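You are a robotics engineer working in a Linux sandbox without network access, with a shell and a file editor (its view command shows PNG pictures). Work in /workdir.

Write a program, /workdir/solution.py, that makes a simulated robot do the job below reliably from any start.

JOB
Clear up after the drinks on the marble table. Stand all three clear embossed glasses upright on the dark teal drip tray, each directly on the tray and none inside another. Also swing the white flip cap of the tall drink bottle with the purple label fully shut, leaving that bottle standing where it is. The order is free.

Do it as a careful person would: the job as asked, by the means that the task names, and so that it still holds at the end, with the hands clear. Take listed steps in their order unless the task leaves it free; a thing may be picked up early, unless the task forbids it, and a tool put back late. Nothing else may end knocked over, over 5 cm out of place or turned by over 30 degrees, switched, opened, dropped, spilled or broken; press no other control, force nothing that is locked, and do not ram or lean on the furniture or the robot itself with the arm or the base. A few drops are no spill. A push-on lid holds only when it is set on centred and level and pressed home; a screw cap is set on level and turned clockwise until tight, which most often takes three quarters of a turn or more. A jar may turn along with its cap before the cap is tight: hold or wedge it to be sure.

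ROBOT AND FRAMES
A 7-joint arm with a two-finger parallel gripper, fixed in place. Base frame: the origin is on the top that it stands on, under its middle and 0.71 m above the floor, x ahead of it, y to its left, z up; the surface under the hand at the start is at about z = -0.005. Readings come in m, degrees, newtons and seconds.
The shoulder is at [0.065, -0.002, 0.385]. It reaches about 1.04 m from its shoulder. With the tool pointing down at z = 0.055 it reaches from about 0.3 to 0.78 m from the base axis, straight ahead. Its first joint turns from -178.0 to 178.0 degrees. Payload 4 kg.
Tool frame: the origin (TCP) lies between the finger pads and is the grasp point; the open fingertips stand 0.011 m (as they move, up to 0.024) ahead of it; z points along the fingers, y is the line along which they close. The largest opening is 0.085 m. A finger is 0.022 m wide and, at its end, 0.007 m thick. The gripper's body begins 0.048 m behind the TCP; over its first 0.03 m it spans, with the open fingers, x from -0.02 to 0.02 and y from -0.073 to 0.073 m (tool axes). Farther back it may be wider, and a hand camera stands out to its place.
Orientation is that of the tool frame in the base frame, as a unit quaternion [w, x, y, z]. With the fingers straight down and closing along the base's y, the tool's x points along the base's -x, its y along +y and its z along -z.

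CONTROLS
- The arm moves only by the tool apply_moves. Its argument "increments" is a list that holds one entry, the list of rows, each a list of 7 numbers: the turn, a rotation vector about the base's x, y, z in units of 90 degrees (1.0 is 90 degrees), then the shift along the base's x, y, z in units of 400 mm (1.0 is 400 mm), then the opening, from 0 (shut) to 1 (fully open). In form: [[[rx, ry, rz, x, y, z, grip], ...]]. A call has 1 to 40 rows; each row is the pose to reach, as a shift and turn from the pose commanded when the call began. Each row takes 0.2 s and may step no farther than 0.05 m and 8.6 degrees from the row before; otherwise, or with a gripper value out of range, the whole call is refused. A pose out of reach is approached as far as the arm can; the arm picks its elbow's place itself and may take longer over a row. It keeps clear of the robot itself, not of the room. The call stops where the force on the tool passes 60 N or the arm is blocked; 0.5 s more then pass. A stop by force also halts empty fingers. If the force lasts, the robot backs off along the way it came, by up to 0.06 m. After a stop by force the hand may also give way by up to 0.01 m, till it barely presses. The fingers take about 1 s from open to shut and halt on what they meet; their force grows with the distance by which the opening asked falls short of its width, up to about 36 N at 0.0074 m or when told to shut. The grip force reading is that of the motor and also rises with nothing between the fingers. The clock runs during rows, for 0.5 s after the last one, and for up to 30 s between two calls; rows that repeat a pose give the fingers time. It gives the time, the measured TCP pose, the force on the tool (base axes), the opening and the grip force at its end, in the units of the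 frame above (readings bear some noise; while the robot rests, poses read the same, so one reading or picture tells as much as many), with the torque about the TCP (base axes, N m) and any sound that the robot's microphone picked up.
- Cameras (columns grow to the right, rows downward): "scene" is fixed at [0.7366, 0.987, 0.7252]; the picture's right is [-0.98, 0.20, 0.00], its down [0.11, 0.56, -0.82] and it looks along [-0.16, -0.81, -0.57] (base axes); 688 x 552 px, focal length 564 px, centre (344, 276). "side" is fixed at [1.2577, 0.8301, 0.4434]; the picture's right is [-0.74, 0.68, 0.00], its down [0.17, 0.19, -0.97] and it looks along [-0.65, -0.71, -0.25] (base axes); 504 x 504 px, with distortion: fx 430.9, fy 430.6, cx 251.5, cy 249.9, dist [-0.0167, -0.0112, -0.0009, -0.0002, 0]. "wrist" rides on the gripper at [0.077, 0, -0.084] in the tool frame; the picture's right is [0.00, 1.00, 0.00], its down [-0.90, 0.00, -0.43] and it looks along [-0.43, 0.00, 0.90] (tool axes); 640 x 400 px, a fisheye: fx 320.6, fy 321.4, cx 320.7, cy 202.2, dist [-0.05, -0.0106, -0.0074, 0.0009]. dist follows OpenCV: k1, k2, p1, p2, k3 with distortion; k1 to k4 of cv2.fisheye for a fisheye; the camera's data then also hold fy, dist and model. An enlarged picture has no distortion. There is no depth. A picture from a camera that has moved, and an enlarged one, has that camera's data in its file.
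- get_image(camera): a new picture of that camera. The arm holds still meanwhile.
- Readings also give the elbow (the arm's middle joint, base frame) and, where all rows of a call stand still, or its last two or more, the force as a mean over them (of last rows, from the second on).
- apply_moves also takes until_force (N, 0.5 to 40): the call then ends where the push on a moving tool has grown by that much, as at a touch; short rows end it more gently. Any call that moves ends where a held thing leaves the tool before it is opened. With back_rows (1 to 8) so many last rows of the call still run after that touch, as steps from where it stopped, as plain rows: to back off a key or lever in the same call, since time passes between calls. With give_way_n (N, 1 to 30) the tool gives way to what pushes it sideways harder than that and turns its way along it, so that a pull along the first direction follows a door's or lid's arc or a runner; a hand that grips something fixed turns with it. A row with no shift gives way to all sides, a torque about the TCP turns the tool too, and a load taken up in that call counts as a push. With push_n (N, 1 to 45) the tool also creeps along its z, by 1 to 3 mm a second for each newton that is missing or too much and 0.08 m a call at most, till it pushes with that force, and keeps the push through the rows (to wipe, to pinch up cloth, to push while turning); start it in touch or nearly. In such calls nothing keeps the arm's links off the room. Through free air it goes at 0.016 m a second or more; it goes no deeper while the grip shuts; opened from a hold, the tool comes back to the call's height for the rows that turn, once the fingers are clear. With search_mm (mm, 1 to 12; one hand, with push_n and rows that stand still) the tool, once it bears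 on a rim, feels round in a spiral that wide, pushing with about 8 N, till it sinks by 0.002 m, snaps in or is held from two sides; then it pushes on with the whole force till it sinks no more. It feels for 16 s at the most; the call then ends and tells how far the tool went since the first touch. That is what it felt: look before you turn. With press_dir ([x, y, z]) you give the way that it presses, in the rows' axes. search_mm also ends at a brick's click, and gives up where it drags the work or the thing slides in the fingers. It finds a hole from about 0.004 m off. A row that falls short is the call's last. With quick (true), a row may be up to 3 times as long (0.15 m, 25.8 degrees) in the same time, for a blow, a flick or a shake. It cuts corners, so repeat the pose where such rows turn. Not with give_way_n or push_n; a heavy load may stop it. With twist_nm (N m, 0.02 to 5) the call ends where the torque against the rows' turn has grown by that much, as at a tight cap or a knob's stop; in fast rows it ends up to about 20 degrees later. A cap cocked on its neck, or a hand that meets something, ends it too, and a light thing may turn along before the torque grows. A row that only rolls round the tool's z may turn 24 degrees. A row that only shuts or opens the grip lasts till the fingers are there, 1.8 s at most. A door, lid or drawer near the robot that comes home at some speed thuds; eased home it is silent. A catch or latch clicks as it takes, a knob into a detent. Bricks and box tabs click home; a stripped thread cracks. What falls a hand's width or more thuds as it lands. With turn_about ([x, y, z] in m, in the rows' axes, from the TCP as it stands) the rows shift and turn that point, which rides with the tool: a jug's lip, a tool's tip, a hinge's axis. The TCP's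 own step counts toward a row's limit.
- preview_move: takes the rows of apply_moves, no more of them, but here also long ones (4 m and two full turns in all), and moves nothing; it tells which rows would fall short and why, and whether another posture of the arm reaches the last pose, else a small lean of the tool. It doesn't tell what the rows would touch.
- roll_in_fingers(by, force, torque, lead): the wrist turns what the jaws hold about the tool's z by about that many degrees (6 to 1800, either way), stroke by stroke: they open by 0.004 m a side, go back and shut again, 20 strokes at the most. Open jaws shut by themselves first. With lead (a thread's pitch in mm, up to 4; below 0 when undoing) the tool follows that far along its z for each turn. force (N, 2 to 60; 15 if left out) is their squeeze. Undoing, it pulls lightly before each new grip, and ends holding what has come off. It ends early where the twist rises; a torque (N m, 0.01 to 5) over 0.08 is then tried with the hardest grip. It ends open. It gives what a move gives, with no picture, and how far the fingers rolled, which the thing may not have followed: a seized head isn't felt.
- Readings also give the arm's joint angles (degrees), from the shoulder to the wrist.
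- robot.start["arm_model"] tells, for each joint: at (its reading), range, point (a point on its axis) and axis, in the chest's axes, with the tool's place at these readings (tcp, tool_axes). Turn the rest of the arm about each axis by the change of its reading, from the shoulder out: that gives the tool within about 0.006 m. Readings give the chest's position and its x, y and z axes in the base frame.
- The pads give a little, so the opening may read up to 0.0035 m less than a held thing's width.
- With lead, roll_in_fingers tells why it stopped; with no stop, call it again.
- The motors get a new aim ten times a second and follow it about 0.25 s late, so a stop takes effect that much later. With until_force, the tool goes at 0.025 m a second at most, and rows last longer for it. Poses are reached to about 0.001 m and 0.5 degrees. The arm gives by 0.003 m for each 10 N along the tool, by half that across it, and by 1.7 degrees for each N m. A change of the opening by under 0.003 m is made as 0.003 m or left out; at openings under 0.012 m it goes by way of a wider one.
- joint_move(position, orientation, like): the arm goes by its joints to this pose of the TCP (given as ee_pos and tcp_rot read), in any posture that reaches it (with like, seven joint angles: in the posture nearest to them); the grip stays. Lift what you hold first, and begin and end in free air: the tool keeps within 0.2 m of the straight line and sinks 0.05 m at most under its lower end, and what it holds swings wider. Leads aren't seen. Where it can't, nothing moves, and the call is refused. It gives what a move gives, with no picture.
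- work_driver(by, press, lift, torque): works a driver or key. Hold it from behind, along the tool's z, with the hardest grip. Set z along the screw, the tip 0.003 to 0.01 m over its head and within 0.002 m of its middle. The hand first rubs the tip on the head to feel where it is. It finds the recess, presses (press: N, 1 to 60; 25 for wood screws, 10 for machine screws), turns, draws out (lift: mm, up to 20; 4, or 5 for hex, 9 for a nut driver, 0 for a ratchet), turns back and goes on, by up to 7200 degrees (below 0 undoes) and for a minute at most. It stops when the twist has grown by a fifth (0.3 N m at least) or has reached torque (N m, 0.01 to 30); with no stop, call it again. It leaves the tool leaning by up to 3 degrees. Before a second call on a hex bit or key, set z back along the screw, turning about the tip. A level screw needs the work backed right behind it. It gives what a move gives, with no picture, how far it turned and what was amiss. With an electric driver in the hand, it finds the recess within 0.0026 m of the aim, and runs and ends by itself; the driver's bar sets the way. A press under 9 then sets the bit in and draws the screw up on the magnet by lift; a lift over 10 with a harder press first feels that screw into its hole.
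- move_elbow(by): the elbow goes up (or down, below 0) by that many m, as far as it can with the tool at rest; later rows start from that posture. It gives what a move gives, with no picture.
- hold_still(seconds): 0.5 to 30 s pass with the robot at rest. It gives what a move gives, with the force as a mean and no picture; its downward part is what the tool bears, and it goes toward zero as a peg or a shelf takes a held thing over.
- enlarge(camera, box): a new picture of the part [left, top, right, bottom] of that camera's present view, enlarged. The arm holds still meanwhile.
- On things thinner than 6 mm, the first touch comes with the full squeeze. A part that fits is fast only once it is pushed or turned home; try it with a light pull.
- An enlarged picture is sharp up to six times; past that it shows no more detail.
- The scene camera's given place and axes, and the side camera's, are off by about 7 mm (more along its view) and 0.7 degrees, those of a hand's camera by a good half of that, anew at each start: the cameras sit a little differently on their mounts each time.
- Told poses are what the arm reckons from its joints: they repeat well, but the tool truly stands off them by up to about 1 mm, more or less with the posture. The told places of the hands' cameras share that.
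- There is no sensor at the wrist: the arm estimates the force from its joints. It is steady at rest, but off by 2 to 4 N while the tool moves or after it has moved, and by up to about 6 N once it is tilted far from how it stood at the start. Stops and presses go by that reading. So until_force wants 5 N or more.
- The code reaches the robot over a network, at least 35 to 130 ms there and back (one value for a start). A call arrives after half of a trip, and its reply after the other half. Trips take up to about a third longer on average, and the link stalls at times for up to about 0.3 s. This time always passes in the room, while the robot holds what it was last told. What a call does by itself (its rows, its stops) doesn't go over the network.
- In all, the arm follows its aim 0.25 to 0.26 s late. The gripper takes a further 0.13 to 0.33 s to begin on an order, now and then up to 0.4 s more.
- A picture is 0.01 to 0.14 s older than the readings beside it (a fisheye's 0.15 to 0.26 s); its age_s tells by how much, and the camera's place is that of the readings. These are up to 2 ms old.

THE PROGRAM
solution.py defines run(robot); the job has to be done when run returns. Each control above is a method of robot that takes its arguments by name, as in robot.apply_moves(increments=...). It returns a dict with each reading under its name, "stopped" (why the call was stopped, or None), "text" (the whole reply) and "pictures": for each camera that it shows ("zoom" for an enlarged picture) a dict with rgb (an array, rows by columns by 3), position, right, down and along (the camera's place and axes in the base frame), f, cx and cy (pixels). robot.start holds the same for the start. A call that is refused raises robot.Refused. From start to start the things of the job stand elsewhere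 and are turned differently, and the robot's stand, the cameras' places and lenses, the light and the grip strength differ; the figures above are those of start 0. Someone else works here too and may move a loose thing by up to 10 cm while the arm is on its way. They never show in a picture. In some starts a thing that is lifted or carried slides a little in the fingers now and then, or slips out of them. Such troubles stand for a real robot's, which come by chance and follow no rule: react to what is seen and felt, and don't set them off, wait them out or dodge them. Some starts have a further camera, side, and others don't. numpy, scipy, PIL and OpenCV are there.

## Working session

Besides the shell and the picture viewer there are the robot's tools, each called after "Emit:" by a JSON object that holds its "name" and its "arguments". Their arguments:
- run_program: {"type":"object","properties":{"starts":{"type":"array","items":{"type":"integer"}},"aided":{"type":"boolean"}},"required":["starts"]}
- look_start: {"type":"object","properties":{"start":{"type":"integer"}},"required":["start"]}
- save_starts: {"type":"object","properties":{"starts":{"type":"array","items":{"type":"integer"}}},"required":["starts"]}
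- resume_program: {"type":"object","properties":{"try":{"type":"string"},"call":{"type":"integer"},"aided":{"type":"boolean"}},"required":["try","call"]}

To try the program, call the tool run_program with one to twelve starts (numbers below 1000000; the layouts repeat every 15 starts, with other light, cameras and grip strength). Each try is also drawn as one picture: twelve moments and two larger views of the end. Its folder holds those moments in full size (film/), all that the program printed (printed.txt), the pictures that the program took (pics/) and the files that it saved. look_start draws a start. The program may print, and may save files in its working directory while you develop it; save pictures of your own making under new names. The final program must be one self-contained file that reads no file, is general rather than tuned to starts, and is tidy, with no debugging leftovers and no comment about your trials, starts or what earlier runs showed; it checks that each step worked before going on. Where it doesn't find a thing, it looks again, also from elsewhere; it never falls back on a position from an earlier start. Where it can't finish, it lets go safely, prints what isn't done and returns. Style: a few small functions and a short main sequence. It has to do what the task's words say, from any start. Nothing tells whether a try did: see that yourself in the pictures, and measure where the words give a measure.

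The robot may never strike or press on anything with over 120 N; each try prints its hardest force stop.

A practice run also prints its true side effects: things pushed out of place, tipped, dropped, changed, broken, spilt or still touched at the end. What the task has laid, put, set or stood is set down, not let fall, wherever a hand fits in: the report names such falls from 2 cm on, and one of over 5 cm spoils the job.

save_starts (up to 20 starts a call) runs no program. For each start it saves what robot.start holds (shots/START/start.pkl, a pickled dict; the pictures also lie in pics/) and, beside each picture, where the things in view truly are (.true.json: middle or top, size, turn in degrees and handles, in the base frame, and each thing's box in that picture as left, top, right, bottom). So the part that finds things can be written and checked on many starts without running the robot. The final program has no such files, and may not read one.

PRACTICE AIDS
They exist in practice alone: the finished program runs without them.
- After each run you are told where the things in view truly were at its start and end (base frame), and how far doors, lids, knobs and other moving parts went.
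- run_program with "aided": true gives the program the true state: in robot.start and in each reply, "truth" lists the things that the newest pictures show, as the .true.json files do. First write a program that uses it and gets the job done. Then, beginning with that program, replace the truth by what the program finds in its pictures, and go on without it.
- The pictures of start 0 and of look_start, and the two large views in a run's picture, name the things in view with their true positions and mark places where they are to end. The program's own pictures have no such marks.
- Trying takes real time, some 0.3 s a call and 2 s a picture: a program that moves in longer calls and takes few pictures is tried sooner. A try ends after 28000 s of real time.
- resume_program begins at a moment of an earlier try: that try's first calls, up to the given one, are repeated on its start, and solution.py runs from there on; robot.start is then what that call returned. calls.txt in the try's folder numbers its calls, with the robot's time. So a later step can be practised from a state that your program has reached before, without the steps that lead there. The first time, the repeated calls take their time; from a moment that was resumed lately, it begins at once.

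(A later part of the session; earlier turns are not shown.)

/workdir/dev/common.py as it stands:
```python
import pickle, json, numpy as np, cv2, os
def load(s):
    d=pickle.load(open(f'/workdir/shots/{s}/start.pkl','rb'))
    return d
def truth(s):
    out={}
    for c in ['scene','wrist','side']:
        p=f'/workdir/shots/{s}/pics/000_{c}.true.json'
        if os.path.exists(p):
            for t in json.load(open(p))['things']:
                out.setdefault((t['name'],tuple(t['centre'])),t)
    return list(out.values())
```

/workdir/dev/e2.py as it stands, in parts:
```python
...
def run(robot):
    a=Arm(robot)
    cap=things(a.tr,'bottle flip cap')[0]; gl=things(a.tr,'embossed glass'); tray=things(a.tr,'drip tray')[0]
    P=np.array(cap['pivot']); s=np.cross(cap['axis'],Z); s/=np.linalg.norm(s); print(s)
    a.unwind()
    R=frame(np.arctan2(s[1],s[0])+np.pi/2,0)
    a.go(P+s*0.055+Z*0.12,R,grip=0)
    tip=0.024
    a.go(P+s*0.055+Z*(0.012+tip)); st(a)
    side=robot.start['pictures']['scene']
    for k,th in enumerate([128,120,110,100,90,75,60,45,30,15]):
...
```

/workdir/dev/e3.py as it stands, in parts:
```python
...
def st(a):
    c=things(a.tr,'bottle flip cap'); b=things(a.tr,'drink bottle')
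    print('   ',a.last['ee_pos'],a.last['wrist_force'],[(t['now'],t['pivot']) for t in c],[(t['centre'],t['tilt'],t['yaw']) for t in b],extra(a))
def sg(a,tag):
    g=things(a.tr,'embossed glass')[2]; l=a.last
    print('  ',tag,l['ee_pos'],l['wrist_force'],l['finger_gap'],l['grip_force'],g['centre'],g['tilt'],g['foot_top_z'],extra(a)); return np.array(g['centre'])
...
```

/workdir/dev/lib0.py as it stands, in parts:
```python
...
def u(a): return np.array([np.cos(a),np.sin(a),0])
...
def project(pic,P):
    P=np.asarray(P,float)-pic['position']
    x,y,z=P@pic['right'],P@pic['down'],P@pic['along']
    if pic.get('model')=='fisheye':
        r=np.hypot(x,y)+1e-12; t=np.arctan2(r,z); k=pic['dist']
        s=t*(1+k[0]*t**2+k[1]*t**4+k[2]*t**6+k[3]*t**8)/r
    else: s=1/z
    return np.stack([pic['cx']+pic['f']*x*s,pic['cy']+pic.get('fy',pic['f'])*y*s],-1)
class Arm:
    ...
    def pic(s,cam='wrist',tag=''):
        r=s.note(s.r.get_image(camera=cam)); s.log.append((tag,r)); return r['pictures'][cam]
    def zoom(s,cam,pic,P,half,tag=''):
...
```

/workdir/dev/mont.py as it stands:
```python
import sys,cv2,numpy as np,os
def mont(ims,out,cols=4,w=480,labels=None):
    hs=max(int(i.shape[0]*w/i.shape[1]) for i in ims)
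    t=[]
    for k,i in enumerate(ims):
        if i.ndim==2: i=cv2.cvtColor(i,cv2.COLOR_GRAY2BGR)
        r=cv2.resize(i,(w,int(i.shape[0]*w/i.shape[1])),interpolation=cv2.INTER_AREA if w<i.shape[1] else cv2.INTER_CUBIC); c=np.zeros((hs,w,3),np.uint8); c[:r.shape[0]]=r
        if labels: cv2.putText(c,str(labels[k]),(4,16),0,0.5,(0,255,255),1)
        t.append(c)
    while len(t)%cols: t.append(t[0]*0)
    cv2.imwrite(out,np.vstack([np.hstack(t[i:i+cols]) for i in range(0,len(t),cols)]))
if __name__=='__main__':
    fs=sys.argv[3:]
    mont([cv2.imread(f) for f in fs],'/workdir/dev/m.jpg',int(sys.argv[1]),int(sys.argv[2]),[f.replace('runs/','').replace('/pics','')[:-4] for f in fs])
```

View /workdir/dev/m.jpg

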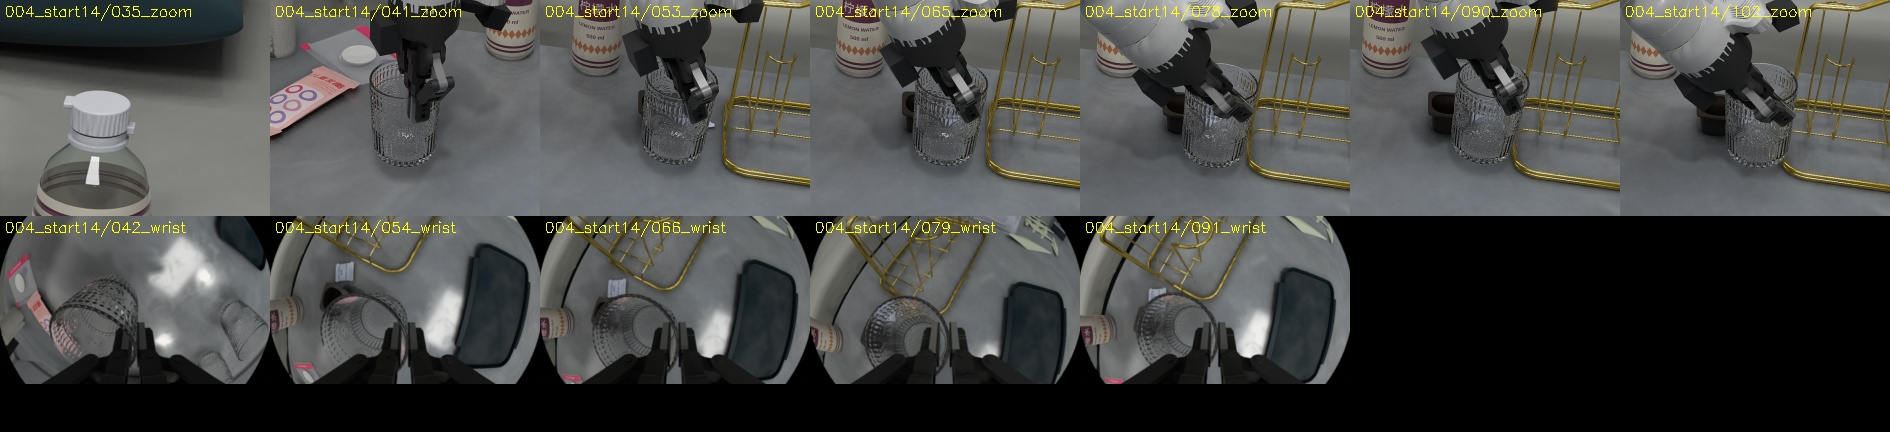

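```bash
cd /workdir/dev; cat > t1.py <<'E'
from common import *
from lib0 import *
from mont import mont
log=pickle.load(open('../runs/002_start14/log.pkl','rb'))
def ortho(pic,c,yaw,half,z,res):
    g=np.arange(-half,half,res); X,Y=np.meshgrid(g,-g)
    P=np.array([c[0],c[1],z])+X[...,None]*u(yaw)+Y[...,None]*u(yaw+np.pi/2)
    m=project(pic,P).astype(np.float32)
    return cv2.remap(pic['rgb'][:,:,::-1].copy(),m,None,cv2.INTER_LINEAR)
def grid(im,n):
    for i in range(0,im.shape[0],n):
        im[i,::3]=(0,255,255); im[::3,i]=(0,255,255)
    return im
z=log[-1][1]['pictures']['zoom']
a=ortho(z,[0.471,-0.408],np.radians(-33),0.14,0.012,0.0004)
a=(255*(a/255.)**0.5).astype(np.uint8)
g=a.mean(2)
print([(round((i-350)*.4,1),int(g[340:360,i].mean())) for i in list(range(25,85,3))+list(range(620,680,3))])
print([(round((i-350)*.4,1),int(g[i,340:360].mean())) for i in list(range(115,190,3))+list(range(510,590,3))])
ims=[grid(a,50)]
for s in (2,11):
    ims.append(grid(ortho(load(s)['pictures']['scene'],[0,0],0,0.35,0.1,0.001),50))
# layouts in table frame
im=np.full((700,700,3),255,np.uint8)
d=load(2); 
def tf(s):
    c=[t for t in truth(s) if t['name']=='bottle flip cap'][0]
    ya=np.arctan2(c['axis'][1],c['axis'][0]); return np.array(c['pivot'])-0.35*u(ya)-0.15*u(ya+np.pi/2),ya
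c,ya=tf(2); im=ortho(d['pictures']['scene'],c,ya,0.7,0,0.002)
for s in range(15):
    c,ya=tf(s)
    f=lambda p:(int(350+(np.array(p)-c)@u(ya)/0.002),int(350-(np.array(p)-c)@u(ya+np.pi/2)/0.002))
    cv2.putText(im,str(s),f([0,0,0]),0,0.5,(0,255,0),1)
    for t in truth(s):
        if t['name']=='embossed glass': cv2.circle(im,f(t['centre']),20,(0,0,255))
        if t['name']=='drip tray':
            y=np.radians(t['yaw']); cv2.polylines(im,[np.array([f(t['centre']+i*.125*u(y)+j*.08*u(y+np.pi/2)) for i,j in ((1,1),(1,-1),(-1,-1),(-1,1))])],True,(255,200,0))
mont(ims+[im],'m.jpg',2,700)
E
python3 t1.py
```

```text
[(-130.0, 57), (-128.8, 50), (-127.6, 48), (-126.4, 42), (-125.2, 39), (-124.0, 36), (-122.8, 73), (-121.6, 88), (-120.4, 93), (-119.2, 97), (-118.0, 99), (-116.8, 99), (-115.6, 101), (-114.4, 101), (-113.2, 102), (-112.0, 102), (-110.8, 103), (-109.6, 104), (-108.4, 105), (-107.2, 104), (108.0, 99), (109.2, 100), (110.4, 100), (111.6, 100), (112.8, 100), (114.0, 97), (115.2, 59), (116.4, 59), (117.6, 61), (118.8, 63), (120.0, 68), (121.2, 71), (122.4, 80), (123.6, 127), (124.8, 149), (126.0, 152), (127.2, 154), (128.4, 156), (129.6, 157), (130.8, 159)]
[(-94.0, 117), (-92.8, 84), (-91.6, 84), (-90.4, 83), (-89.2, 84), (-88.0, 83), (-86.8, 83), (-85.6, 84), (-84.4, 85), (-83.2, 85), (-82.0, 73), (-80.8, 62), (-79.6, 57), (-78.4, 55), (-77.2, 52), (-76.0, 56), (-74.8, 92), (-73.6, 98), (-72.4, 97), (-71.2, 96), (-70.0, 97), (-68.8, 98), (-67.6, 99), (-66.4, 100), (-65.2, 101), (64.0, 90), (65.2, 90), (66.4, 90), (67.6, 89), (68.8, 86), (70.0, 80), (71.2, 75), (72.4, 40), (73.6, 39), (74.8, 42), (76.0, 50), (77.2, 57), (78.4, 71), (79.6, 104), (80.8, 106), (82.0, 106), (83.2, 106), (84.4, 106), (85.6, 106), (86.8, 106), (88.0, 106), (89.2, 107), (90.4, 188), (91.6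, 200), (92.8, 200), (94.0, 200), (95.2, 200)]
```

View /workdir/dev/m.jpg

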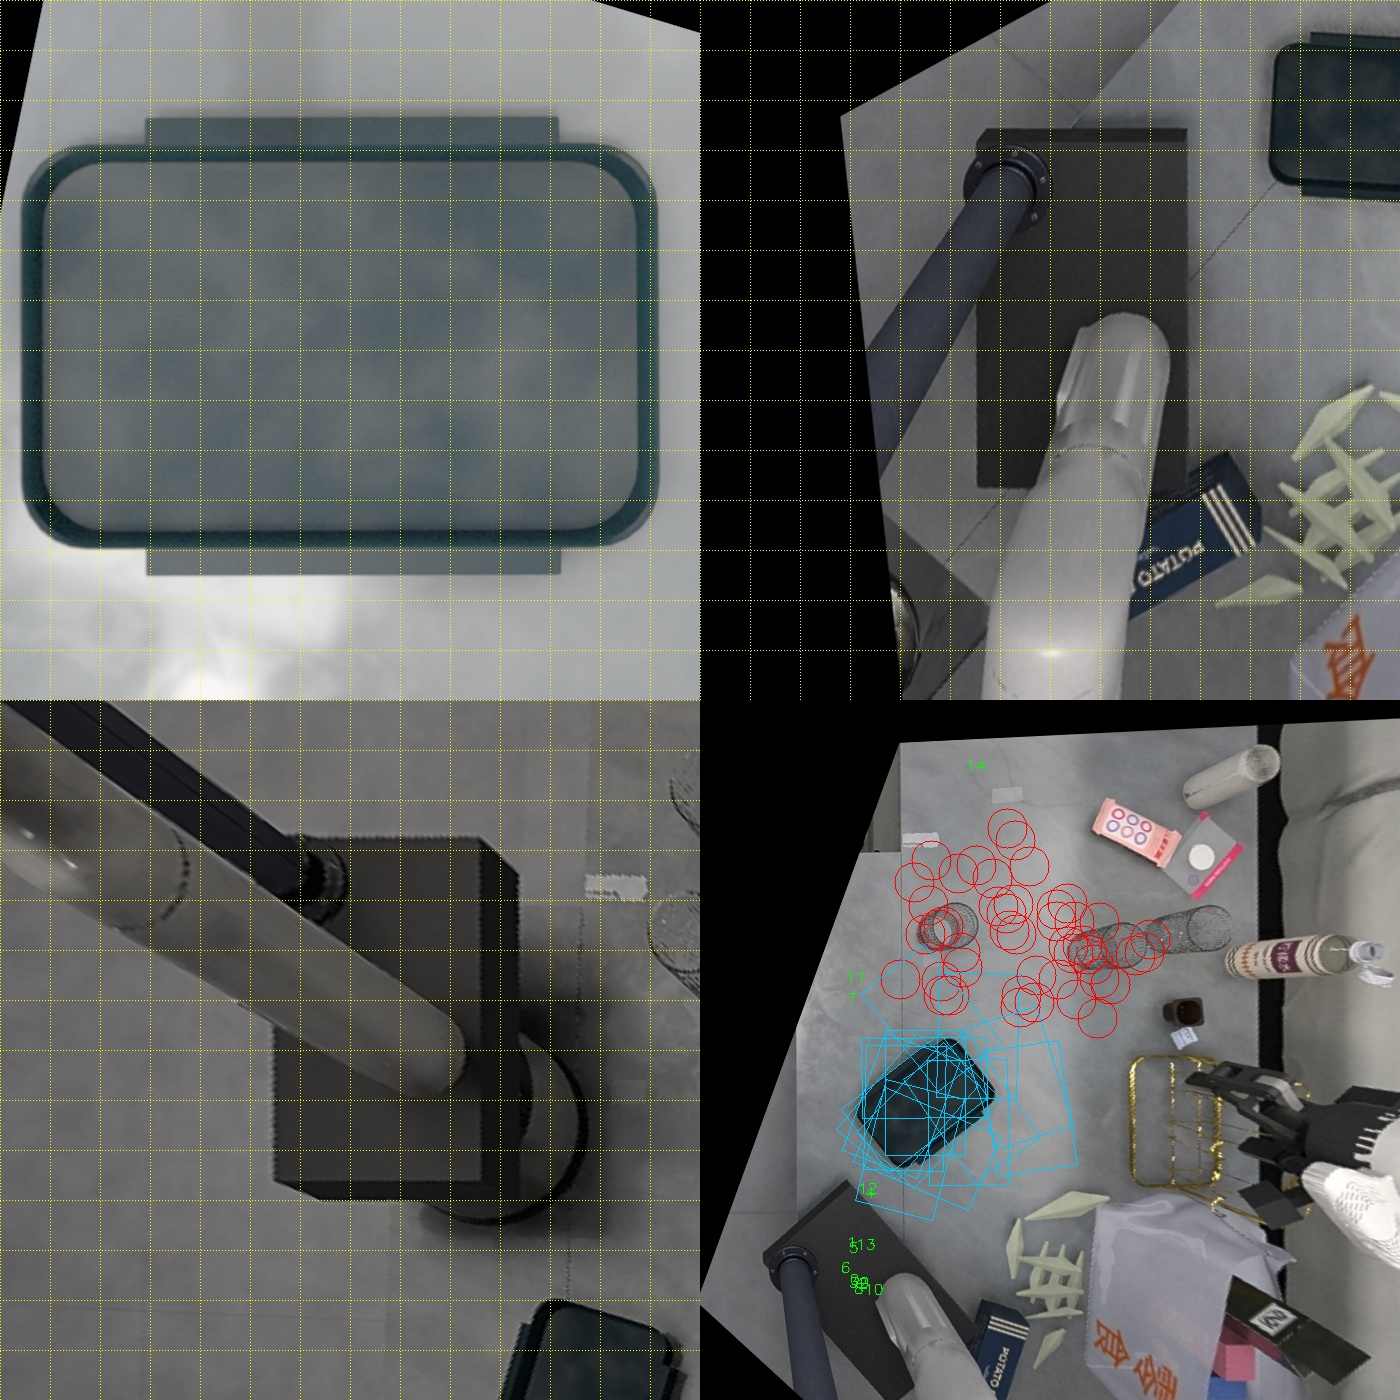

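```bash
cd /workdir; cat > dev/motion.py <<'E'
import itertools

import cv2
import numpy as np
from scipy import ndimage, sparse
from scipy.optimize import least_squares
from scipy.sparse.csgraph import dijkstra
from scipy.spatial.transform import Rotation

DEG = np.pi / 180
UP = np.array([0.0, 0.0, 1.0])

SHOULDER = np.array([0.06, 0.0, 0.385])
WRIST_REACH = (0.255, 0.712)
HAND_LENGTH = 0.31
CAMERA_MOUNT = np.array([0.077, 0.0, -0.085])
FULL_GAP = 0.085
FINGERTIPS = np.array([[x, y * s, z] for x in (-0.011, 0.011) for s in (-1, 1)
                       for y, z in ((0.0055, 0.024), (0.0115, 0.013))])
STAND_MIDDLE, STAND_HALF = np.array([0.03, 0.038]), np.array([0.107, 0.175])
TRAVEL_Z = 0.29

GLASS_HEIGHT, RIM_RADIUS, FOOT_RADIUS = 0.104, 0.0415, 0.033
PINCH_RADIUS, PINCH_HEIGHT, WALL_LEAN = 0.0385, 0.098, 4 * DEG
TRAY_FLOOR = 0.005
ZIGZAG = np.array([[-0.076, -0.030], [0.0, 0.030], [0.076, -0.030]])
HINGE_OUT, HINGE_HEIGHT, CAP_DEPTH = 0.0205, 0.2, 0.0153

CELL = 0.005
GRID = np.stack(np.meshgrid(np.arange(-0.15, 1.15, CELL), np.arange(-0.95, 1.0, CELL), indexing="ij"), -1)


def norm(v):
    return np.linalg.norm(v, axis=-1)

def wrap(angle):
    return (angle + np.pi) % (2 * np.pi) - np.pi

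def heading(angle):
    return np.stack([np.cos(angle), np.sin(angle), np.zeros_like(angle)], -1)

def bearing(p):
    return np.arctan2(p[..., 1] - SHOULDER[1], p[..., 0] - SHOULDER[0])

def at_height(xy, z):
    return np.concatenate([xy[..., :2], np.full_like(xy[..., :1], z)], -1)

def turn_of(pose):
    yaw, lean, tilt = pose[3:]
    return Rotation.from_euler("ZXY", [yaw, lean, -tilt]) * Rotation.from_euler("x", np.pi)

def raised(pose, height):
    return pose + np.array([0, 0, height, 0, 0, 0])

def reachable(pose):
    wrist = pose[:3] - turn_of(pose).apply(UP) * HAND_LENGTH
    return WRIST_REACH[0] < norm(wrist - SHOULDER) < WRIST_REACH[1]

def cell_of(p):
    return tuple(np.clip(np.round((p[..., :2] - GRID[0, 0]) / CELL).astype(int), 0, np.array(GRID.shape[:2]) - 1).T)

def project(pic, points):
    x, y, z = np.moveaxis((points - pic["position"]) @ np.array([pic["right"], pic["down"], pic["along"]]).T, -1, 0)
    if pic.get("model") == "fisheye":
        r = np.hypot(x, y) + 1e-9
        angle = np.minimum(np.arctan2(r, z), 1.3)
        scale = angle * np.polyval([*pic["dist"][::-1], 1], angle ** 2) / r
    else:
        scale = 1 / np.maximum(z, 1e-3)
    return np.stack([pic["cx"] + pic["f"] * x * scale, pic["cy"] + pic.get("fy", pic["f"]) * y * scale], -1)


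class Arm:
    def __init__(self, robot):
        self.robot, self.reading = robot, robot.start
        self.gap = min(robot.start["finger_gap"], FULL_GAP)

    @property
    def turn(self):
        return Rotation.from_quat(np.roll(self.reading["tcp_rot"], -1))

    @property
    def pose(self):
        place = np.array(self.reading["ee_pos"])
        yaw, lean, tilt = (self.turn * Rotation.from_euler("x", np.pi)).as_euler("ZXY")
        roll = wrap(yaw - bearing(place))
        if abs(roll) > 150 * DEG and roll * self.reading["joint angles"][6] < 0:
            roll -= 2 * np.pi * np.sign(roll)
        return np.array([*place, bearing(place) + roll, lean, -tilt])

    def move(self, *poses, speed=0.2, **options):
        way = np.array([self.pose, *poses])
        legs = np.diff(way, axis=0)
        rows = np.r_[0, np.cumsum(np.maximum(norm(legs[:, :3]) / (0.2 * speed), norm(legs[:, 3:]) / (7 * DEG)))]
        ticks = np.linspace(0, rows[-1], int(rows[-1]) + 2)[1:]
        way = np.array([np.interp(ticks, rows, column) for column in way.T]).T
        for part in np.array_split(way, (len(way) + 39) // 40):
            rows = [[*((turn_of(p) * self.turn.inv()).as_rotvec() / (90 * DEG)),
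                     *((p[:3] - self.reading["ee_pos"]) / 0.4), self.gap / FULL_GAP] for p in part]
            self.reading = self.robot.apply_moves(increments=[np.array(rows).tolist()], **options)
            if self.reading["stopped"]:
                return False
        return True

    def travel(self, goal):
        start = self.pose
        share = np.linspace(0, 1, 12)
        arc = start + share[:, None] * (goal - start)
        radius = np.interp(share, [0, 1], norm(arc[[0, -1], :2] - SHOULDER[:2]))
        angle = np.interp(share, [0, 1], bearing(arc[[0, -1]]))
        arc[:, :2] = SHOULDER[:2] + radius[:, None] * heading(angle)[:, :2]
        arc[:, 2] = np.maximum(arc[:, 2], TRAVEL_Z)
        return self.move(*arc, goal)

    def jaws(self, gap):
        self.gap = gap
        self.reading = self.robot.apply_moves(increments=[[[0, 0, 0, 0, 0, 0, gap / FULL_GAP]]])

    def picture(self):
        return self.robot.get_image(camera="wrist")["pictures"]["wrist"]

    def zoom(self, pic, point, half):
        c = np.clip(project(pic, point), half, np.array([640, 400]) - half).astype(int).tolist()
        return self.robot.enlarge(camera="wrist", box=[c[0] - half, c[1] - half, c[0] + half, c[1] + half])["pictures"]["zoom"]


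def view_pose(point, distance, roll=0.0, least_tilt=0):
    for tilt in np.arange(least_tilt, 70, 5) * DEG:
        pose = np.array([0, 0, 0, bearing(point) + roll, 0, tilt])
        pose[:3] = point - turn_of(pose).apply(CAMERA_MOUNT + distance * np.array([-0.2, 0, 0.98]))
        if reachable(pose):
            break
    return pose


def survey_poses(start):
    way = 1 if bearing(start) < 0 else -1
    roll = np.sign(start[3] - bearing(start))
    stops = [(0.36, way * a, 50 * roll, 15) for a in (-66, -22, 22, 66)]
    stops += [(0.58, way * a, -20 * roll, 35) for a in (66, 33, 0, -33, -66)]
    return [np.array([*at_height(SHOULDER + r * heading(a * DEG), 0.40), (a + turn) * DEG, 0, tilt * DEG])
            for r, a, turn, tilt in stops]


def pinch_pose(foot, side, roll, tilt):
    yaw = bearing(foot) + roll
    place = foot - side * PINCH_RADIUS * heading(yaw + 90 * DEG) + UP * (PINCH_HEIGHT + 0.005 * np.sin(tilt))
    return np.array([*place, yaw, side * WALL_LEAN, tilt])


def room_around(points, glasses, bottle):
    """Free distance from each point to the nearest thing"""
    room = norm(np.maximum(abs(points[..., :2] - STAND_MIDDLE) - STAND_HALF, 0))
    for glass in glasses:
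        room = np.minimum(room, norm(points[..., :2] - glass[:2]) - RIM_RADIUS)
    return np.minimum(room, norm(points[..., :2] - bottle[:2]) - 0.04)


def best_roll(foot, side, tilt, others, bottle):
    options = [(np.inf, 0)]
    for roll in np.arange(-100, 101, 10) * DEG:
        pose = pinch_pose(foot, side, roll, tilt)
        if reachable(pose) and reachable(raised(pose, 0.13)):
            finger = room_around(foot + 1.5 * (pose[:3] - foot), others, bottle)
            camera = room_around(pose[:3] + turn_of(pose).apply(CAMERA_MOUNT), [], bottle)
            options.append((200 * max(0, 0.04 - finger) + 100 * max(0, 0.08 - camera) + roll ** 2, roll))
    return min(options)


def low_route(start, goal, room):
    cost = 1 + 30 * np.clip(1 - room / 0.04, 0, 1) ** 2 + 1000 * (room < 0.003)
    cost += 300 * np.maximum(0.30 - norm(GRID - SHOULDER[:2]), 0)
    width, count = cost.shape[1], cost.size
    steps = [s for s in itertools.product(range(-2, 3), repeat=2) if np.gcd(*s) == 1]
    graph = sparse.diags(list(norm(np.array(steps))), [i * width + j for i, j in steps], (count, count)) @ sparse.diags(cost.ravel())
    first, last = (np.ravel_multi_index(cell_of(p), cost.shape) for p in (start, goal))
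    towards = dijkstra(graph.tocsr(), indices=last, return_predecessors=True)[1]
    cells = [first]
    while cells[-1] != last:
        cells.append(towards[cells[-1]])
    route = np.array([start[:2], *GRID.reshape(-1, 2)[cells[1:-1]], goal[:2]])
    return route, room.ravel()[cells].min()


def move_glass(arm, eyes, foot, goal, others, bottle):
    for tilt in np.array([0, 15, 25, 35, 45, 55]) * DEG:
        if min(best_roll(foot, side, tilt, others, bottle)[0] for side in (1, -1)) < 4:
            break
    room = room_around(GRID, others, bottle) - RIM_RADIUS
    if tilt:
        free = (room > 0.05) & (norm(GRID - SHOULDER[:2]) < 0.66) & (norm(GRID - eyes.tray()[:2]) > 0.2)
        goal = at_height(GRID[free][np.argmin(norm(GRID[free] - foot[:2]))], foot[2])
    plans = [(best_roll(foot, side, tilt, others, bottle), best_roll(goal, side, tilt, others, bottle), side) for side in (1, -1)]
    (_, roll), (_, end_roll), side = min(plans, key=lambda plan: plan[0][0] + plan[1][0])
    print('move', foot, goal.round(3), side, round(roll / DEG), round(end_roll / DEG), round(tilt / DEG))
    arm.gap = 0.032
    arm.travel(raised(pinch_pose(foot + np.r_[np.random.normal(0, .004, 2), 0], side, roll, tilt), 0.125))
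    arm.robot.tag = 'hover'; arm.picture()
    seen = min(eyes.glasses(), key=lambda g: norm(g - foot))
    if norm(seen - foot) > 0.015:
        return
    grasp = pinch_pose(seen, side, roll, tilt)
    arm.move(raised(grasp, 0.042))
    if not arm.move(grasp, until_force=8):
        print('blocked'); arm.move(raised(grasp, 0.125)); return
    arm.jaws(0)
    if arm.reading['finger_gap'] > 0.002:
        route, tightest = low_route(seen, goal, room)
        height = foot[2] + (0.032 if tightest > 0.003 else 0.13)
        rolls = np.linspace(roll, end_roll, len(route))
        way = [pinch_pose(at_height(p, height), side, r, tilt) for p, r in zip(route, rolls)]
        ok = arm.move(way[0], speed=0.08)
        arm.robot.tag = 'lifted'; arm.picture()
        ok = ok and arm.move(*way, speed=0.12)
        arm.robot.tag = 'held'; arm.picture()
        if ok:
            arm.move(raised(pinch_pose(goal, side, end_roll, tilt), -0.006), speed=0.015, until_force=6)
    arm.jaws(0.02)
    arm.move(raised(arm.pose, 0.06), speed=0.1)


def swing_poses(bottle, hinge_yaw):
    out = heading(hinge_yaw)
    hinge = bottle + HINGE_OUT * out + HINGE_HEIGHT * UP
    options = []
    for roll, tilt in itertools.product(np.arange(-90, 91, 5) * DEG, np.arange(0, 76, 5) * DEG):
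        pose = np.array([*hinge, bearing(bottle) + roll, 0, tilt])
        if all(reachable(pose + np.r_[d * out + h * UP - turn_of(pose).apply(UP) * 0.015, 0, 0, 0]) for d, h in ((0.06, 0.02), (0.06, 0.07), (-0.025, 0.06))):
            options.append((4 * max(0, turn_of(pose).apply(UP) @ out) + tilt + 0.3 * abs(heading(pose[3]) @ out), tuple(pose)))
    pose = np.array(min(options)[1])
    tips = turn_of(pose).apply(FINGERTIPS)
    poses = []
    for angle, reach in ((150, 0.046), (128, 0.038), (110, 0.034), (90, 0.031), (75, 0.03), (60, 0.029), (45, 0.028), (30, 0.027), (18, 0.026), (0, 0.026)):
        along = -np.cos(angle * DEG) * out + np.sin(angle * DEG) * UP
        face = np.sin(angle * DEG) * out + np.cos(angle * DEG) * UP
        weights = np.exp(-tips @ (face if angle < 90 else out) / 0.002)
        poses.append(pose + np.r_[reach * along + CAP_DEPTH * face - weights @ tips / weights.sum(), 0, 0, 0])
    return poses


def shut_cap(arm, eyes):
    bottle, hinge_yaw = eyes.cap()
    arm.gap = 0
    def look(tag):
        for roll, tilt, dist in ((-25, 30, 0.27), (20, 20, 0.22)):
            neck = bottle + 0.21 * UP + np.r_[np.random.normal(0, .006, 2), 0]
            arm.travel(view_pose(neck, dist, roll * DEG, tilt))
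            arm.robot.tag = tag; arm.zoom(arm.picture(), neck, 120)
    look('cap')
    bottle, hinge_yaw = eyes.cap()
    *swing, home = swing_poses(bottle, hinge_yaw)
    print('cap', np.round(swing[0][3:] / DEG), round(bearing(bottle) / DEG), round(hinge_yaw / DEG))
    arm.travel(raised(swing[0], 0.05))
    arm.move(swing[0], speed=0.08)
    arm.robot.tag = 'beside'; arm.picture()
    for p in swing[1:4]:
        arm.move(p, speed=0.025)
    arm.move(*swing[4:], speed=0.025)
    arm.move(home, speed=0.015, until_force=10)
    for k in range(12):
        if 'click' in arm.reading['text'] or arm.reading['wrist_force'][2] > 48:
            break
        arm.reading = arm.robot.apply_moves(increments=[[[0, 0, 0, 0, 0, -0.002 / 0.4, 0]]])
    arm.move(raised(home, 0.06), speed=0.06)
    look('shut')
E
cat > dev/spy.py <<'E'

import pickle
class Spy:
    """dev: logs every call with the truth"""
    def __init__(s, robot):
        s.r = robot; s.start = robot.start; s.Refused = robot.Refused; s.tag = ''; s.log = [('start', robot.start)]
        s.state = {}; s.note('start', robot.start)
    def note(s, name, r):
        extra = [l[:110] for l in r['text'].split('\n') if not l.startswith(('chest', 'elbow', 'joint', 'tcp_rot', 'torque', 'finger_gap', 'grip_force', 'time_s', 'ee_pos', 'wrist_f', 'mean f'))]
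        ch = []
        if r.get('truth'):
            s.truth = r['truth']; k = 0
            for t in s.truth:
                if t['name'] == 'embossed glass': key = 'g%d' % k; k += 1; v = (*t['centre'], t['tilt'])
                elif t['name'] == 'drip tray': key = 'tray'; v = (*t['centre'], t['yaw'])
                elif t['name'] == 'bottle flip cap': key = 'cap'; v = (*t['pivot'], t['now'])
                else: continue
                if s.state.get(key) != v: ch.append(f'{key}{list(v)}')
                s.state[key] = v
        if name in ('get_image', 'enlarge'):
            s.log.append((s.tag, r))
            if ch: print('   pic', s.tag, *ch)
        else:
            print('  ', r['time_s'], r['ee_pos'], 'F', r['wrist_force'], 'gap', r['finger_gap'], [round(q) for q in r['joint angles']], *ch, *extra)
        return r
    def __getattr__(s, name):
        return lambda **kw: s.note(name, getattr(s.r, name)(**kw))
    def save(s):
        out = []
        for tag, r in s.log:
            r = dict(r); r['pictures'] = {c: {**{k: v for k, v in p.items() if k in ('position','right','down','along','f','fy','cx','cy','dist','model')}, 'png': cv2.imencode('.png', p['rgb'])[1]} for c, p in r['pictures'].items()}
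            out.append((tag, r))
        pickle.dump(out, open('log.pkl', 'wb'))
E
cat > dev/aided.py <<'E'
class Eyes:
    def __init__(s, spy): s.spy = spy
    def get(s, n): return [t for t in s.spy.truth if t['name'] == n]
    def glasses(s): return [np.array([*t['centre'][:2], t['centre'][2] - 0.052]) for t in s.get('embossed glass') if t['tilt'] < 30]
    def tray(s):
        t = s.get('drip tray')[0]; return np.array([*t['centre'][:2], t['foot_top_z'][0], t['yaw'] * DEG])
    def cap(s):
        t = s.get('bottle flip cap')[0]; out = np.cross(t['axis'], UP); out /= norm(out)
        return np.array(t['pivot']) - HINGE_OUT * out - HINGE_HEIGHT * UP, np.arctan2(out[1], out[0])
def run(robot):
    spy = Spy(robot); arm = Arm(spy); eyes = Eyes(spy)
    try:
        arm.gap = 0
        for p in survey_poses(arm.pose):
            arm.travel(p); spy.tag = 'survey'; arm.picture()
        shut_cap(arm, eyes)
        for k in range(9):
            tray = eyes.tray()
            arm.travel(view_pose(tray[:3], 0.40)); spy.tag = 'tray'; pic = arm.picture(); arm.zoom(pic, tray[:3] + 0.05 * UP, 150)
            tray = eyes.tray(); gl = eyes.glasses()
            sets = [tray[:3] + TRAY_FLOOR * UP + ZIGZAG[:, :1] * heading(tray[3]) + m * ZIGZAG[:, 1:] * heading(tray[3] + 90 * DEG) for m in (1, -1)]
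            slots = max(sets, key=lambda ss: sum(min(norm(g - s) for g in gl) < 0.015 for s in ss) + min(norm(ss[:, :2] - SHOULDER[:2])))
            todo = [g for g in gl if norm(slots - g).min() > 0.015]
            if not todo: print('DONE', [(norm(slots - g).min() * 1000).round(1) for g in gl]); break
            g = min(todo, key=lambda g: norm(g - tray[:3])); others = [o for o in gl if o is not g]
            slot = max([s for s in slots if all(norm(o - s) > 0.085 for o in others)], key=lambda s: norm(s - g))
            move_glass(arm, eyes, g, slot, others, eyes.cap()[0])
    finally:
        spy.save()
E
cat dev/motion.py dev/spy.py dev/aided.py > solution.py
```

```text
(no output)
```

Emit:
{"name": "run_program", "arguments": {"starts": [0,14], "aided": true}}

```text
start 0: the program ran to its end; ended at 190 s after 139 calls; force stops 0; side effects: none; picture: runs/005_start0/film.png
truly, at the start (base frame, m): embossed glass middle [0.524, 0.356, 0.047], turned -83.0 degrees; drip tray middle [0.305, 0.212, 0.003], turned -149.0 degrees; embossed glass middle [0.732, 0.451, 0.047], turned -131.0 degrees; embossed glass middle [0.784, 0.214, 0.047], turned -89.0 degrees; bottle flip cap middle [0.96, -0.007, 0.205], turned to 128.0 degrees (shut 0.0, open 150.0)
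truly, at the end (base frame, m): embossed glass middle [0.224, 0.199, 0.05], turned -70.0 degrees; drip tray middle [0.305, 0.212, 0.003], turned -149.0 degrees; embossed glass middle [0.354, 0.277, 0.05], turned -126.0 degrees; embossed glass middle [0.319, 0.187, 0.05], turned -79.0 degrees; bottle flip cap middle [0.985, 0.024, 0.208], turned to 6.2 degrees (shut 0.0, open 150.0)
truly, parts that move: bottle flip cap turns from 0 (shut) to 150 (open) degrees: 128 at the start, 4 to 128 on the way, 6.2 at the end; tea box flap turns from 0 (shut) to 160 (open) degrees: 79.9 at the start, 79.9 to 79.9 on the way, 79.9 at the end
201 [15, 30, -12, 128, 6, 24, 4]
   145.5 [0.3076, 0.214, 0.3022] F [1.1, 0.5, 0.3] gap 0.0201 [23, 11, -21, 116, 5, 53, -6]
move [ 0.732  0.451 -0.005] [ 0.605  0.37  -0.005] 1 0 0 25
   149.3 [0.7568, 0.4214, 0.2221] F [1.8, 2.3, 0.3] gap 0.032 [25, 65, -14, 38, 9, 53, 1]
   150.6 [0.7535, 0.4187, 0.1371] F [2.0, 1.3, 1.0] gap 0.032 [24, 69, -14, 44, 9, 43, 1]
   152.8 [0.7522, 0.4191, 0.0927] F [1.7, 3.6, 0.9] gap 0.032 [25, 73, -13, 44, 9, 39, 1]
   154.4 [0.7521, 0.4191, 0.0927] F [2.0, 3.7, 1.2] gap 0.0065 [25, 73, -13, 44, 9, 39, 1] g1[0.733, 0.453, 0.048, 2]
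   155.7 [0.7534, 0.4193, 0.1276] F [1.1, 3.4, -4.2] gap 0.0065 [24, 70, -14, 44, 9, 42, 1] g1[0.735, 0.453, 0.083, 2]
   157.7 [0.6265, 0.3372, 0.1264] F [1.8, 1.5, -3.2] gap 0.0065 [20, 52, -12, 88, 10, 16, -1] g1[0.608, 0.371, 0.082, 2]
   161.0 [0.6272, 0.3387, 0.0925] F [-0.5, 0.9, 1.9] gap 0.0065 [21, 56, -11, 88, 10, 12, -1] g1[0.608, 0.372, 0.048, 2]
   162.6 [0.6271, 0.3386, 0.0926] F [0.6, 1.6, 0.2] gap 0.0201 [21, 56, -11, 88, 10, 12, -1] g1[0.608, 0.374, 0.047, 0]
   164.1 [0.6262, 0.339, 0.1493] F [1.6, 2.6, -1.4] gap 0.0201 [20, 50, -13, 88, 9, 18, -1]
   167.5 [0.3074, 0.2139, 0.3024] F [-0.8, 2.1, -0.8] gap 0.0201 [24, 11, -19, 116, 5, 53, -5]
move [ 0.608  0.374 -0.005] [0.355 0.277 0.   ] 1 0 0 0
   170.6 [0.6305, 0.3435, 0.2169] F [1.6, 1.3, 0.0] gap 0.032 [25, 60, -13, 44, 7, 77, 2]
   172.7 [0.6297, 0.3419, 0.1354] F [0.6, -0.4, -0.6] gap 0.032 [25, 65, -12, 49, 7, 67, 1]
   175.7 [0.6295, 0.343, 0.0932] F [1.0, 1.8, -0.2] gap 0.032 [25, 68, -12, 50, 8, 63, 1]
   177.3 [0.6297, 0.3427, 0.0933] F [3.0, 0.9, 0.1] gap 0.0048 [25, 68, -11, 50, 8, 62, 1]
   178.5 [0.6294, 0.3429, 0.1254] F [0.5, -0.6, -2.5] gap 0.0048 [25, 66, -12, 49, 7, 66, 1] g1[0.607, 0.375, 0.08, 1]
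   181.7 [0.3809, 0.2483, 0.1246] F [0.1, 2.2, -3.4] gap 0.0048 [24, 40, -15, 113, 11, 28, -2] g1[0.354, 0.277, 0.079, 1]
   184.7 [0.3811, 0.2485, 0.0961] F [0.4, 1.5, -1.7] gap 0.0048 [25, 44, -13, 114, 12, 24, -3] g1[0.354, 0.277, 0.05, 1] stopped in row 11: the force on the tool changed by as much as was asked; the commanded pose now lies on the r
   186.2 [0.3813, 0.2486, 0.0962] F [0.3, 1.4, 1.6] gap 0.0201 [25, 44, -13, 114, 12, 24, -3] g1[0.354, 0.277, 0.05, 0]
   187.8 [0.3815, 0.2491, 0.1562] F [0.1, -0.3, -2.7] gap 0.0201 [23, 36, -16, 112, 10, 33, -2]
   189.6 [0.3065, 0.2139, 0.3016] F [0.0, 1.5, -0.4] gap 0.0201 [23, 11, -21, 116, 5, 54, -5]
DONE [np.float64(2.1), np.float64(2.1), np.float64(2.6)]

start 14: the program ran to its end; ended at 132 s after 102 calls; force stops 0; side effects: none; picture: runs/005_start14/film.png
truly, at the start (base frame, m): embossed glass middle [0.114, -0.255, 0.052], turned -81.0 degrees; drip tray middle [0.471, -0.408, 0.007], turned -33.0 degrees; embossed glass middle [0.247, -0.307, 0.052], turned 106.0 degrees; embossed glass middle [0.359, -0.093, 0.052], turned -70.0 degrees; bottle flip cap middle [0.673, 0.001, 0.21], turned to 128.0 degrees (shut 0.0, open 150.0); drink bottle middle [0.647, 0.033, 0.106], turned -50.0 degrees; empty cake cup middle [0.611, -0.125, 0.018], turned -45.0 degrees; desiccant sachet middle [0.658, -0.15, 0.004]; cotton pad middle [0.456, 0.14, 0.01], turned -94.0 degrees; cotton pad bag middle [0.457, 0.142, 0.008]; cotton pad middle [0.456, 0.142, 0.007], turned -94.0 degrees; cotton pad middle [0.456, 0.146, 0.003], turned -94.0 degrees; glass rack middle [0.748, -0.292, 0.114], turned -50.0 degrees
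truly, at the end (base frame, m): embossed glass middle [0.392, -0.39, 0.055], turned -53.0 degrees; drip tray middle [0.471, -0.408, 0.007], turned -33.0 degrees; embossed glass middle [0.518, -0.474, 0.055], turned 129.0 degrees; embossed glass middle [0.488, -0.381, 0.055], turned -93.0 degrees; bottle flip cap middle [0.647, 0.033, 0.211], turned to 0.0 degrees (shut 0.0, open 150.0); glass rack middle [0.748, -0.292, 0.114], turned -50.0 degrees; folded paper middle [0.693, -0.561, 0.006], its own corners [[0.651, -0.631, 0.0], [0.727, -0.556, 0.0], [0.684, -0.527, 0.0], [0.646, -0.628, 0.0]], 100% lying open; empty cake cup middle [0.611, -0.125, 0.018], turned -45.0 degrees; desiccant sachet middle [0.658, -0.15, 0.004]
truly, parts that move: bottle flip cap turns from 0 (shut) to 150 (open) degrees: 128 at the start, 0 to 128 on the way, 0 at the end; tea box flap turns from 0 (shut) to 160 (open) degrees: 79.9 at the start, 79.9 to 79.9 on the way, 79.9 at the end; left table drawer slides from 0 (shut) to 440 (open) mm: 0 at the start, 0 to 0 on the way, 0 at the end
F [-0.8, -0.6, -0.5] gap 0.0321 [-40, 20, -15, 124, 2, 38, 7]
   95.2 [0.3485, -0.1302, 0.1404] F [0.6, 0.1, -1.0] gap 0.0321 [-37, 32, -11, 130, 5, 20, 5]
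   97.5 [0.3472, -0.13, 0.0987] F [-1.5, -2.0, 0.1] gap 0.0321 [-35, 39, -8, 131, 6, 12, 5]
   99.0 [0.3471, -0.13, 0.0986] F [-1.0, -1.9, 0.3] gap 0.0049 [-34, 39, -8, 131, 6, 11, 5] g2[0.358, -0.093, 0.052, 0]
   100.2 [0.3476, -0.1299, 0.1299] F [-0.3, -1.5, -3.7] gap 0.0049 [-36, 33, -10, 130, 6, 18, 5] g2[0.359, -0.093, 0.083, 0]
   103.6 [0.461, -0.4117, 0.1294] F [-0.4, -1.3, -3.0] gap 0.0049 [-51, 53, -6, 77, 0, 51, 6] g2[0.487, -0.382, 0.083, 1]
   pic held g2[0.487, -0.382, 0.084, 1]
   106.8 [0.4623, -0.411, 0.1015] F [-0.8, 0.1, -3.3] gap 0.0049 [-51, 56, -5, 77, 1, 48, 5] g2[0.488, -0.381, 0.055, 0] stopped in row 11: the force on the tool changed by as much as was asked; the commanded pose now lies on the r
   108.2 [0.4624, -0.4111, 0.1016] F [-0.9, -0.5, -0.5] gap 0.02 [-51, 56, -5, 77, 1, 48, 5]
   109.3 [0.4619, -0.4107, 0.1612] F [-1.0, -1.1, -0.2] gap 0.02 [-51, 50, -5, 76, 0, 55, 5]
   111.0 [0.4734, -0.4104, 0.3073] F [-0.7, -1.5, -1.6] gap 0.02 [-46, 42, -2, 64, 2, 74, -1]
move [ 0.114 -0.255  0.   ] [ 0.391 -0.392  0.005] 1 0 0 0
   114.4 [0.0785, -0.2604, 0.222] F [0.6, -0.9, 0.4] gap 0.0321 [-83, 13, 10, 134, -11, 34, 24]
   115.6 [0.0774, -0.2638, 0.1407] F [-0.5, -0.5, -0.1] gap 0.0321 [-90, 28, 1, 139, -18, 14, 31]
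   117.9 [0.076, -0.2629, 0.0981] F [-1.2, 0.1, -0.8] gap 0.0321 [-95, 37, -4, 140, -19, 4, 33]
   119.3 [0.0759, -0.2628, 0.098] F [-0.8, -0.3, 0.5] gap 0.0051 [-94, 37, -4, 140, -20, 4, 32] g0[0.114, -0.254, 0.052, 0]
   120.5 [0.0759, -0.2632, 0.1307] F [-0.6, -1.1, -3.9] gap 0.0051 [-92, 30, -1, 140, -18, 11, 32] g0[0.114, -0.255, 0.085, 1]
   124.2 [0.3609, -0.4171, 0.129] F [-0.2, -1.6, -3.4] gap 0.0049 [-55, 47, 4, 91, -10, 43, 15] g0[0.39, -0.391, 0.08, 1]
   pic held g0[0.391, -0.39, 0.081, 1]
   127.2 [0.3627, -0.4168, 0.1037] F [-0.3, -0.3, -3.6] gap 0.0049 [-54, 50, 4, 92, -10, 40, 15] g0[0.392, -0.39, 0.055, 0] stopped in row 11: the force on the tool changed by as much as was asked; the commanded pose now lies on the r
   128.4 [0.3627, -0.4169, 0.1038] F [-0.3, -0.6, -1.0] gap 0.02 [-54, 50, 4, 92, -10, 40, 15]
   129.5 [0.362, -0.4164, 0.1636] F [0.0, -1.1, -1.4] gap 0.02 [-54, 43, 4, 90, -10, 47, 14]
   131.5 [0.4735, -0.4101, 0.3064] F [-0.6, 0.4, -0.6] gap 0.02 [-41, 42, 7, 64, -4, 75, 3]
DONE [np.float64(2.9), np.float64(2.1), np.float64(2.8)]
```

```bash
cd /workdir; for s in 0 14; do grep -A22 '^cap' runs/005_start$s/printed.txt | sed 's/gap.*\] \(cap\|g\)/\1/' | cut -c1-140; done; du -sh runs/005*; df -h . | tail -1; cat >> dev/common.py <<'E'
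def getlog(run):
    out=[]
    for tag,r in pickle.load(open(f'/workdir/runs/{run}/log.pkl','rb')):
        for p in r['pictures'].values(): p['rgb']=cv2.imdecode(p.pop('png'),1)
        out.append((tag,r))
    return out
def pics(log,*tags,cam=None):
    return [(p,r) for t,r in log if t in tags for c,p in r['pictures'].items() if cam in (None,c)]
E
cd dev; python3 -c "
from common import *; from mont import mont
l=getlog('005_start0')
x=[(t,p) for t,r in l[1:] for p in r['pictures'].values()]
x=[(t,p) for t,p in x if p.get('model')][:28]
mont([p['rgb'][:,:,::-1] for t,p in x],'m.jpg',4,480,[t for t,p in x])
"
```

```text
cap [-8.  0. 45.] 2 -129
   35.2 [0.923, -0.0354, 0.2596] F [3.0, 1.6, 0.3] gap 0.0 [3, 58, 9, 55, -2, 22, -9]
   36.5 [0.9228, -0.0338, 0.2105] F [1.1, 2.6, 0.1] gap 0.0 [4, 62, 9, 57, -2, 16, -9]
   38.0 [0.9298, -0.0252, 0.2204] F [0.3, 0.6, -1.3] gap 0.0 [4, 62, 10, 54, -2, 19, -10]
   39.2 [0.9362, -0.018, 0.2271] F [0.3, 1.0, -1.3] cap[0.974, 0.011, 0.196, 116.0]
   40.4 [0.943, -0.0094, 0.232] F [1.9, 0.7, -0.8] cap[0.973, 0.009, 0.196, 88.1]
   43.4 [0.9762, 0.0228, 0.2427] F [-0.2, 1.5, -0.7] cap[0.973, 0.009, 0.196, 15.7]
   44.8 [0.9809, 0.0303, 0.2383] F [2.6, -0.3, 1.8] cap[0.975, 0.012, 0.196, 5.9]
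   45.6 [0.9813, 0.0303, 0.238] F [2.8, 0.0, 4.1] cap[0.975, 0.012, 0.196, 5.7]
   46.4 [0.9817, 0.0307, 0.2379] F [2.9, 0.1, 5.0] cap[0.975, 0.012, 0.196, 5.6]
   47.3 [0.9822, 0.0298, 0.2377] F [3.2, -0.6, 6.5] cap[0.976, 0.011, 0.196, 5.4]
   48.0 [0.9828, 0.0307, 0.2377] F [2.5, -0.5, 7.6] cap[0.976, 0.012, 0.196, 5.3]
   48.8 [0.9827, 0.0305, 0.2376] F [2.1, -0.6, 8.7] cap[0.976, 0.012, 0.196, 5.1]
   49.6 [0.983, 0.0304, 0.2374] F [1.9, -0.6, 10.2] cap[0.977, 0.012, 0.196, 4.9]
   50.5 [0.9833, 0.0303, 0.2373] F [1.8, -0.6, 11.1] cap[0.977, 0.011, 0.196, 4.7]
   51.2 [0.9836, 0.0308, 0.2375] F [1.5, 0.0, 12.3] cap[0.977, 0.012, 0.197, 4.6]
   52.0 [0.9844, 0.0312, 0.2373] F [0.6, 0.3, 14.2] cap[0.978, 0.012, 0.197, 4.4]
   52.8 [0.9846, 0.0306, 0.2371] F [1.0, 0.4, 14.8] cap[0.978, 0.012, 0.197, 4.3]
   53.6 [0.9851, 0.0312, 0.2371] F [0.0, 0.6, 15.7] cap[0.979, 0.012, 0.197, 4.1]
   54.3 [0.985, 0.0314, 0.237] F [-0.1, 0.4, 16.7] cap[0.979, 0.012, 0.197, 4.0]
   55.9 [0.9752, 0.0294, 0.2709] F [2.2, 0.9, -1.3] cap[0.973, 0.009, 0.196, 6.2]
   57.3 [0.8776, 0.0725, 0.3396] F [1.1, 0.7, -1.6] gap 0.0 [18, 58, 22, 36, 1, 58, -35]
   59.6 [0.8897, -0.0225, 0.2947] F [0.8, 3.1, -2.1] gap 0.0 [-11, 59, -12, 41, -7, 49, 32]
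cap [38.  0.  0.] 3 -50
   33.3 [0.6992, -0.0277, 0.2743] F [-0.7, -0.6, -0.1] gap 0.0 [-11, 54, -25, 48, 20, 81, 31]
   35.4 [0.6978, -0.0273, 0.2233] F [0.0, -0.5, -0.4] gap 0.0 [-12, 56, -24, 54, 21, 73, 30]
   36.9 [0.6912, -0.0175, 0.2339] F [0.8, -1.4, -0.3] cap[0.659, 0.019, 0.201, 126.4]
   38.2 [0.6848, -0.011, 0.2398] F [-0.4, -1.6, -0.3] cap[0.656, 0.021, 0.201, 116.4]
   39.5 [0.6781, -0.0027, 0.2447] F [-0.3, -1.0, -0.7] cap[0.66, 0.017, 0.2, 81.2]
   42.1 [0.6494, 0.0298, 0.2465] F [-0.8, -1.5, -1.1] cap[0.66, 0.017, 0.2, 15.9]
   43.4 [0.645, 0.0364, 0.2419] F [0.3, -2.0, 4.6] cap[0.658, 0.02, 0.201, 5.7]
   44.2 [0.6454, 0.0363, 0.2416] F [0.1, -2.5, 7.8] cap[0.659, 0.02, 0.201, 5.4]
   45.0 [0.6453, 0.0361, 0.2415] F [0.2, -1.8, 8.3] cap[0.659, 0.019, 0.201, 5.2]
   45.8 [0.6462, 0.0357, 0.2411] F [-0.6, -1.8, 11.1] cap[0.66, 0.019, 0.2, 4.9]
   46.5 [0.6463, 0.0353, 0.2408] F [-2.0, -2.8, 14.8] cap[0.66, 0.018, 0.2, 4.5]
   47.3 [0.6466, 0.0357, 0.2407] F [-2.1, -2.5, 17.6] cap[0.66, 0.019, 0.2, 4.2]
   48.1 [0.6469, 0.0357, 0.2406] F [-2.5, -2.5, 19.9] cap[0.66, 0.019, 0.2, 3.9]
   49.0 [0.6461, 0.0362, 0.239] F [-2.6, -3.2, 19.5] cap[0.661, 0.018, 0.2, 0.1] heard: click
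   50.8 [0.6411, 0.0378, 0.285] F [-0.4, -1.1, -0.9] cap[0.66, 0.018, 0.2, 0.0]
   53.4 [0.5546, 0.0778, 0.3542] F [0.7, -0.7, -0.4] gap 0.0 [27, 15, 8, 108, 29, 37, -61]
   55.6 [0.5787, 0.006, 0.3216] F [-1.0, 1.6, 0.2] gap 0.0 [-30, 26, -36, 99, 11, 41, 16]
   59.6 [0.4735, -0.4095, 0.3067] F [-1.1, 0.2, 0.0] gap 0.0 [-49, 42, -9, 63, 6, 75, -4]
move [ 0.247 -0.307  0.   ] [ 0.518 -0.475  0.005] 1 0 0 0
   62.9 [0.2092, -0.3318, 0.2235] F [-0.5, -0.1, -0.9] gap 0.0321 [-74, 23, -6, 117, -2, 41, 10]
   64.2 [0.2142, -0.3257, 0.1392] F [-1.4, -0.2, -1.3] g1[0.2, -0.338, 0.052, 0]
   65.7 [0.2144, -0.3273, 0.1258] F [-0.6, -0.1, 0.6] gap 0.0321 [-73, 36, -7, 122, 0, 23, 9] stopped in row 2: the force on the tool change
40M	runs/005_start0
32M	runs/005_start14
/dev/vda        252G  1.6G   80G   2% /
```

View /workdir/dev/m.jpg

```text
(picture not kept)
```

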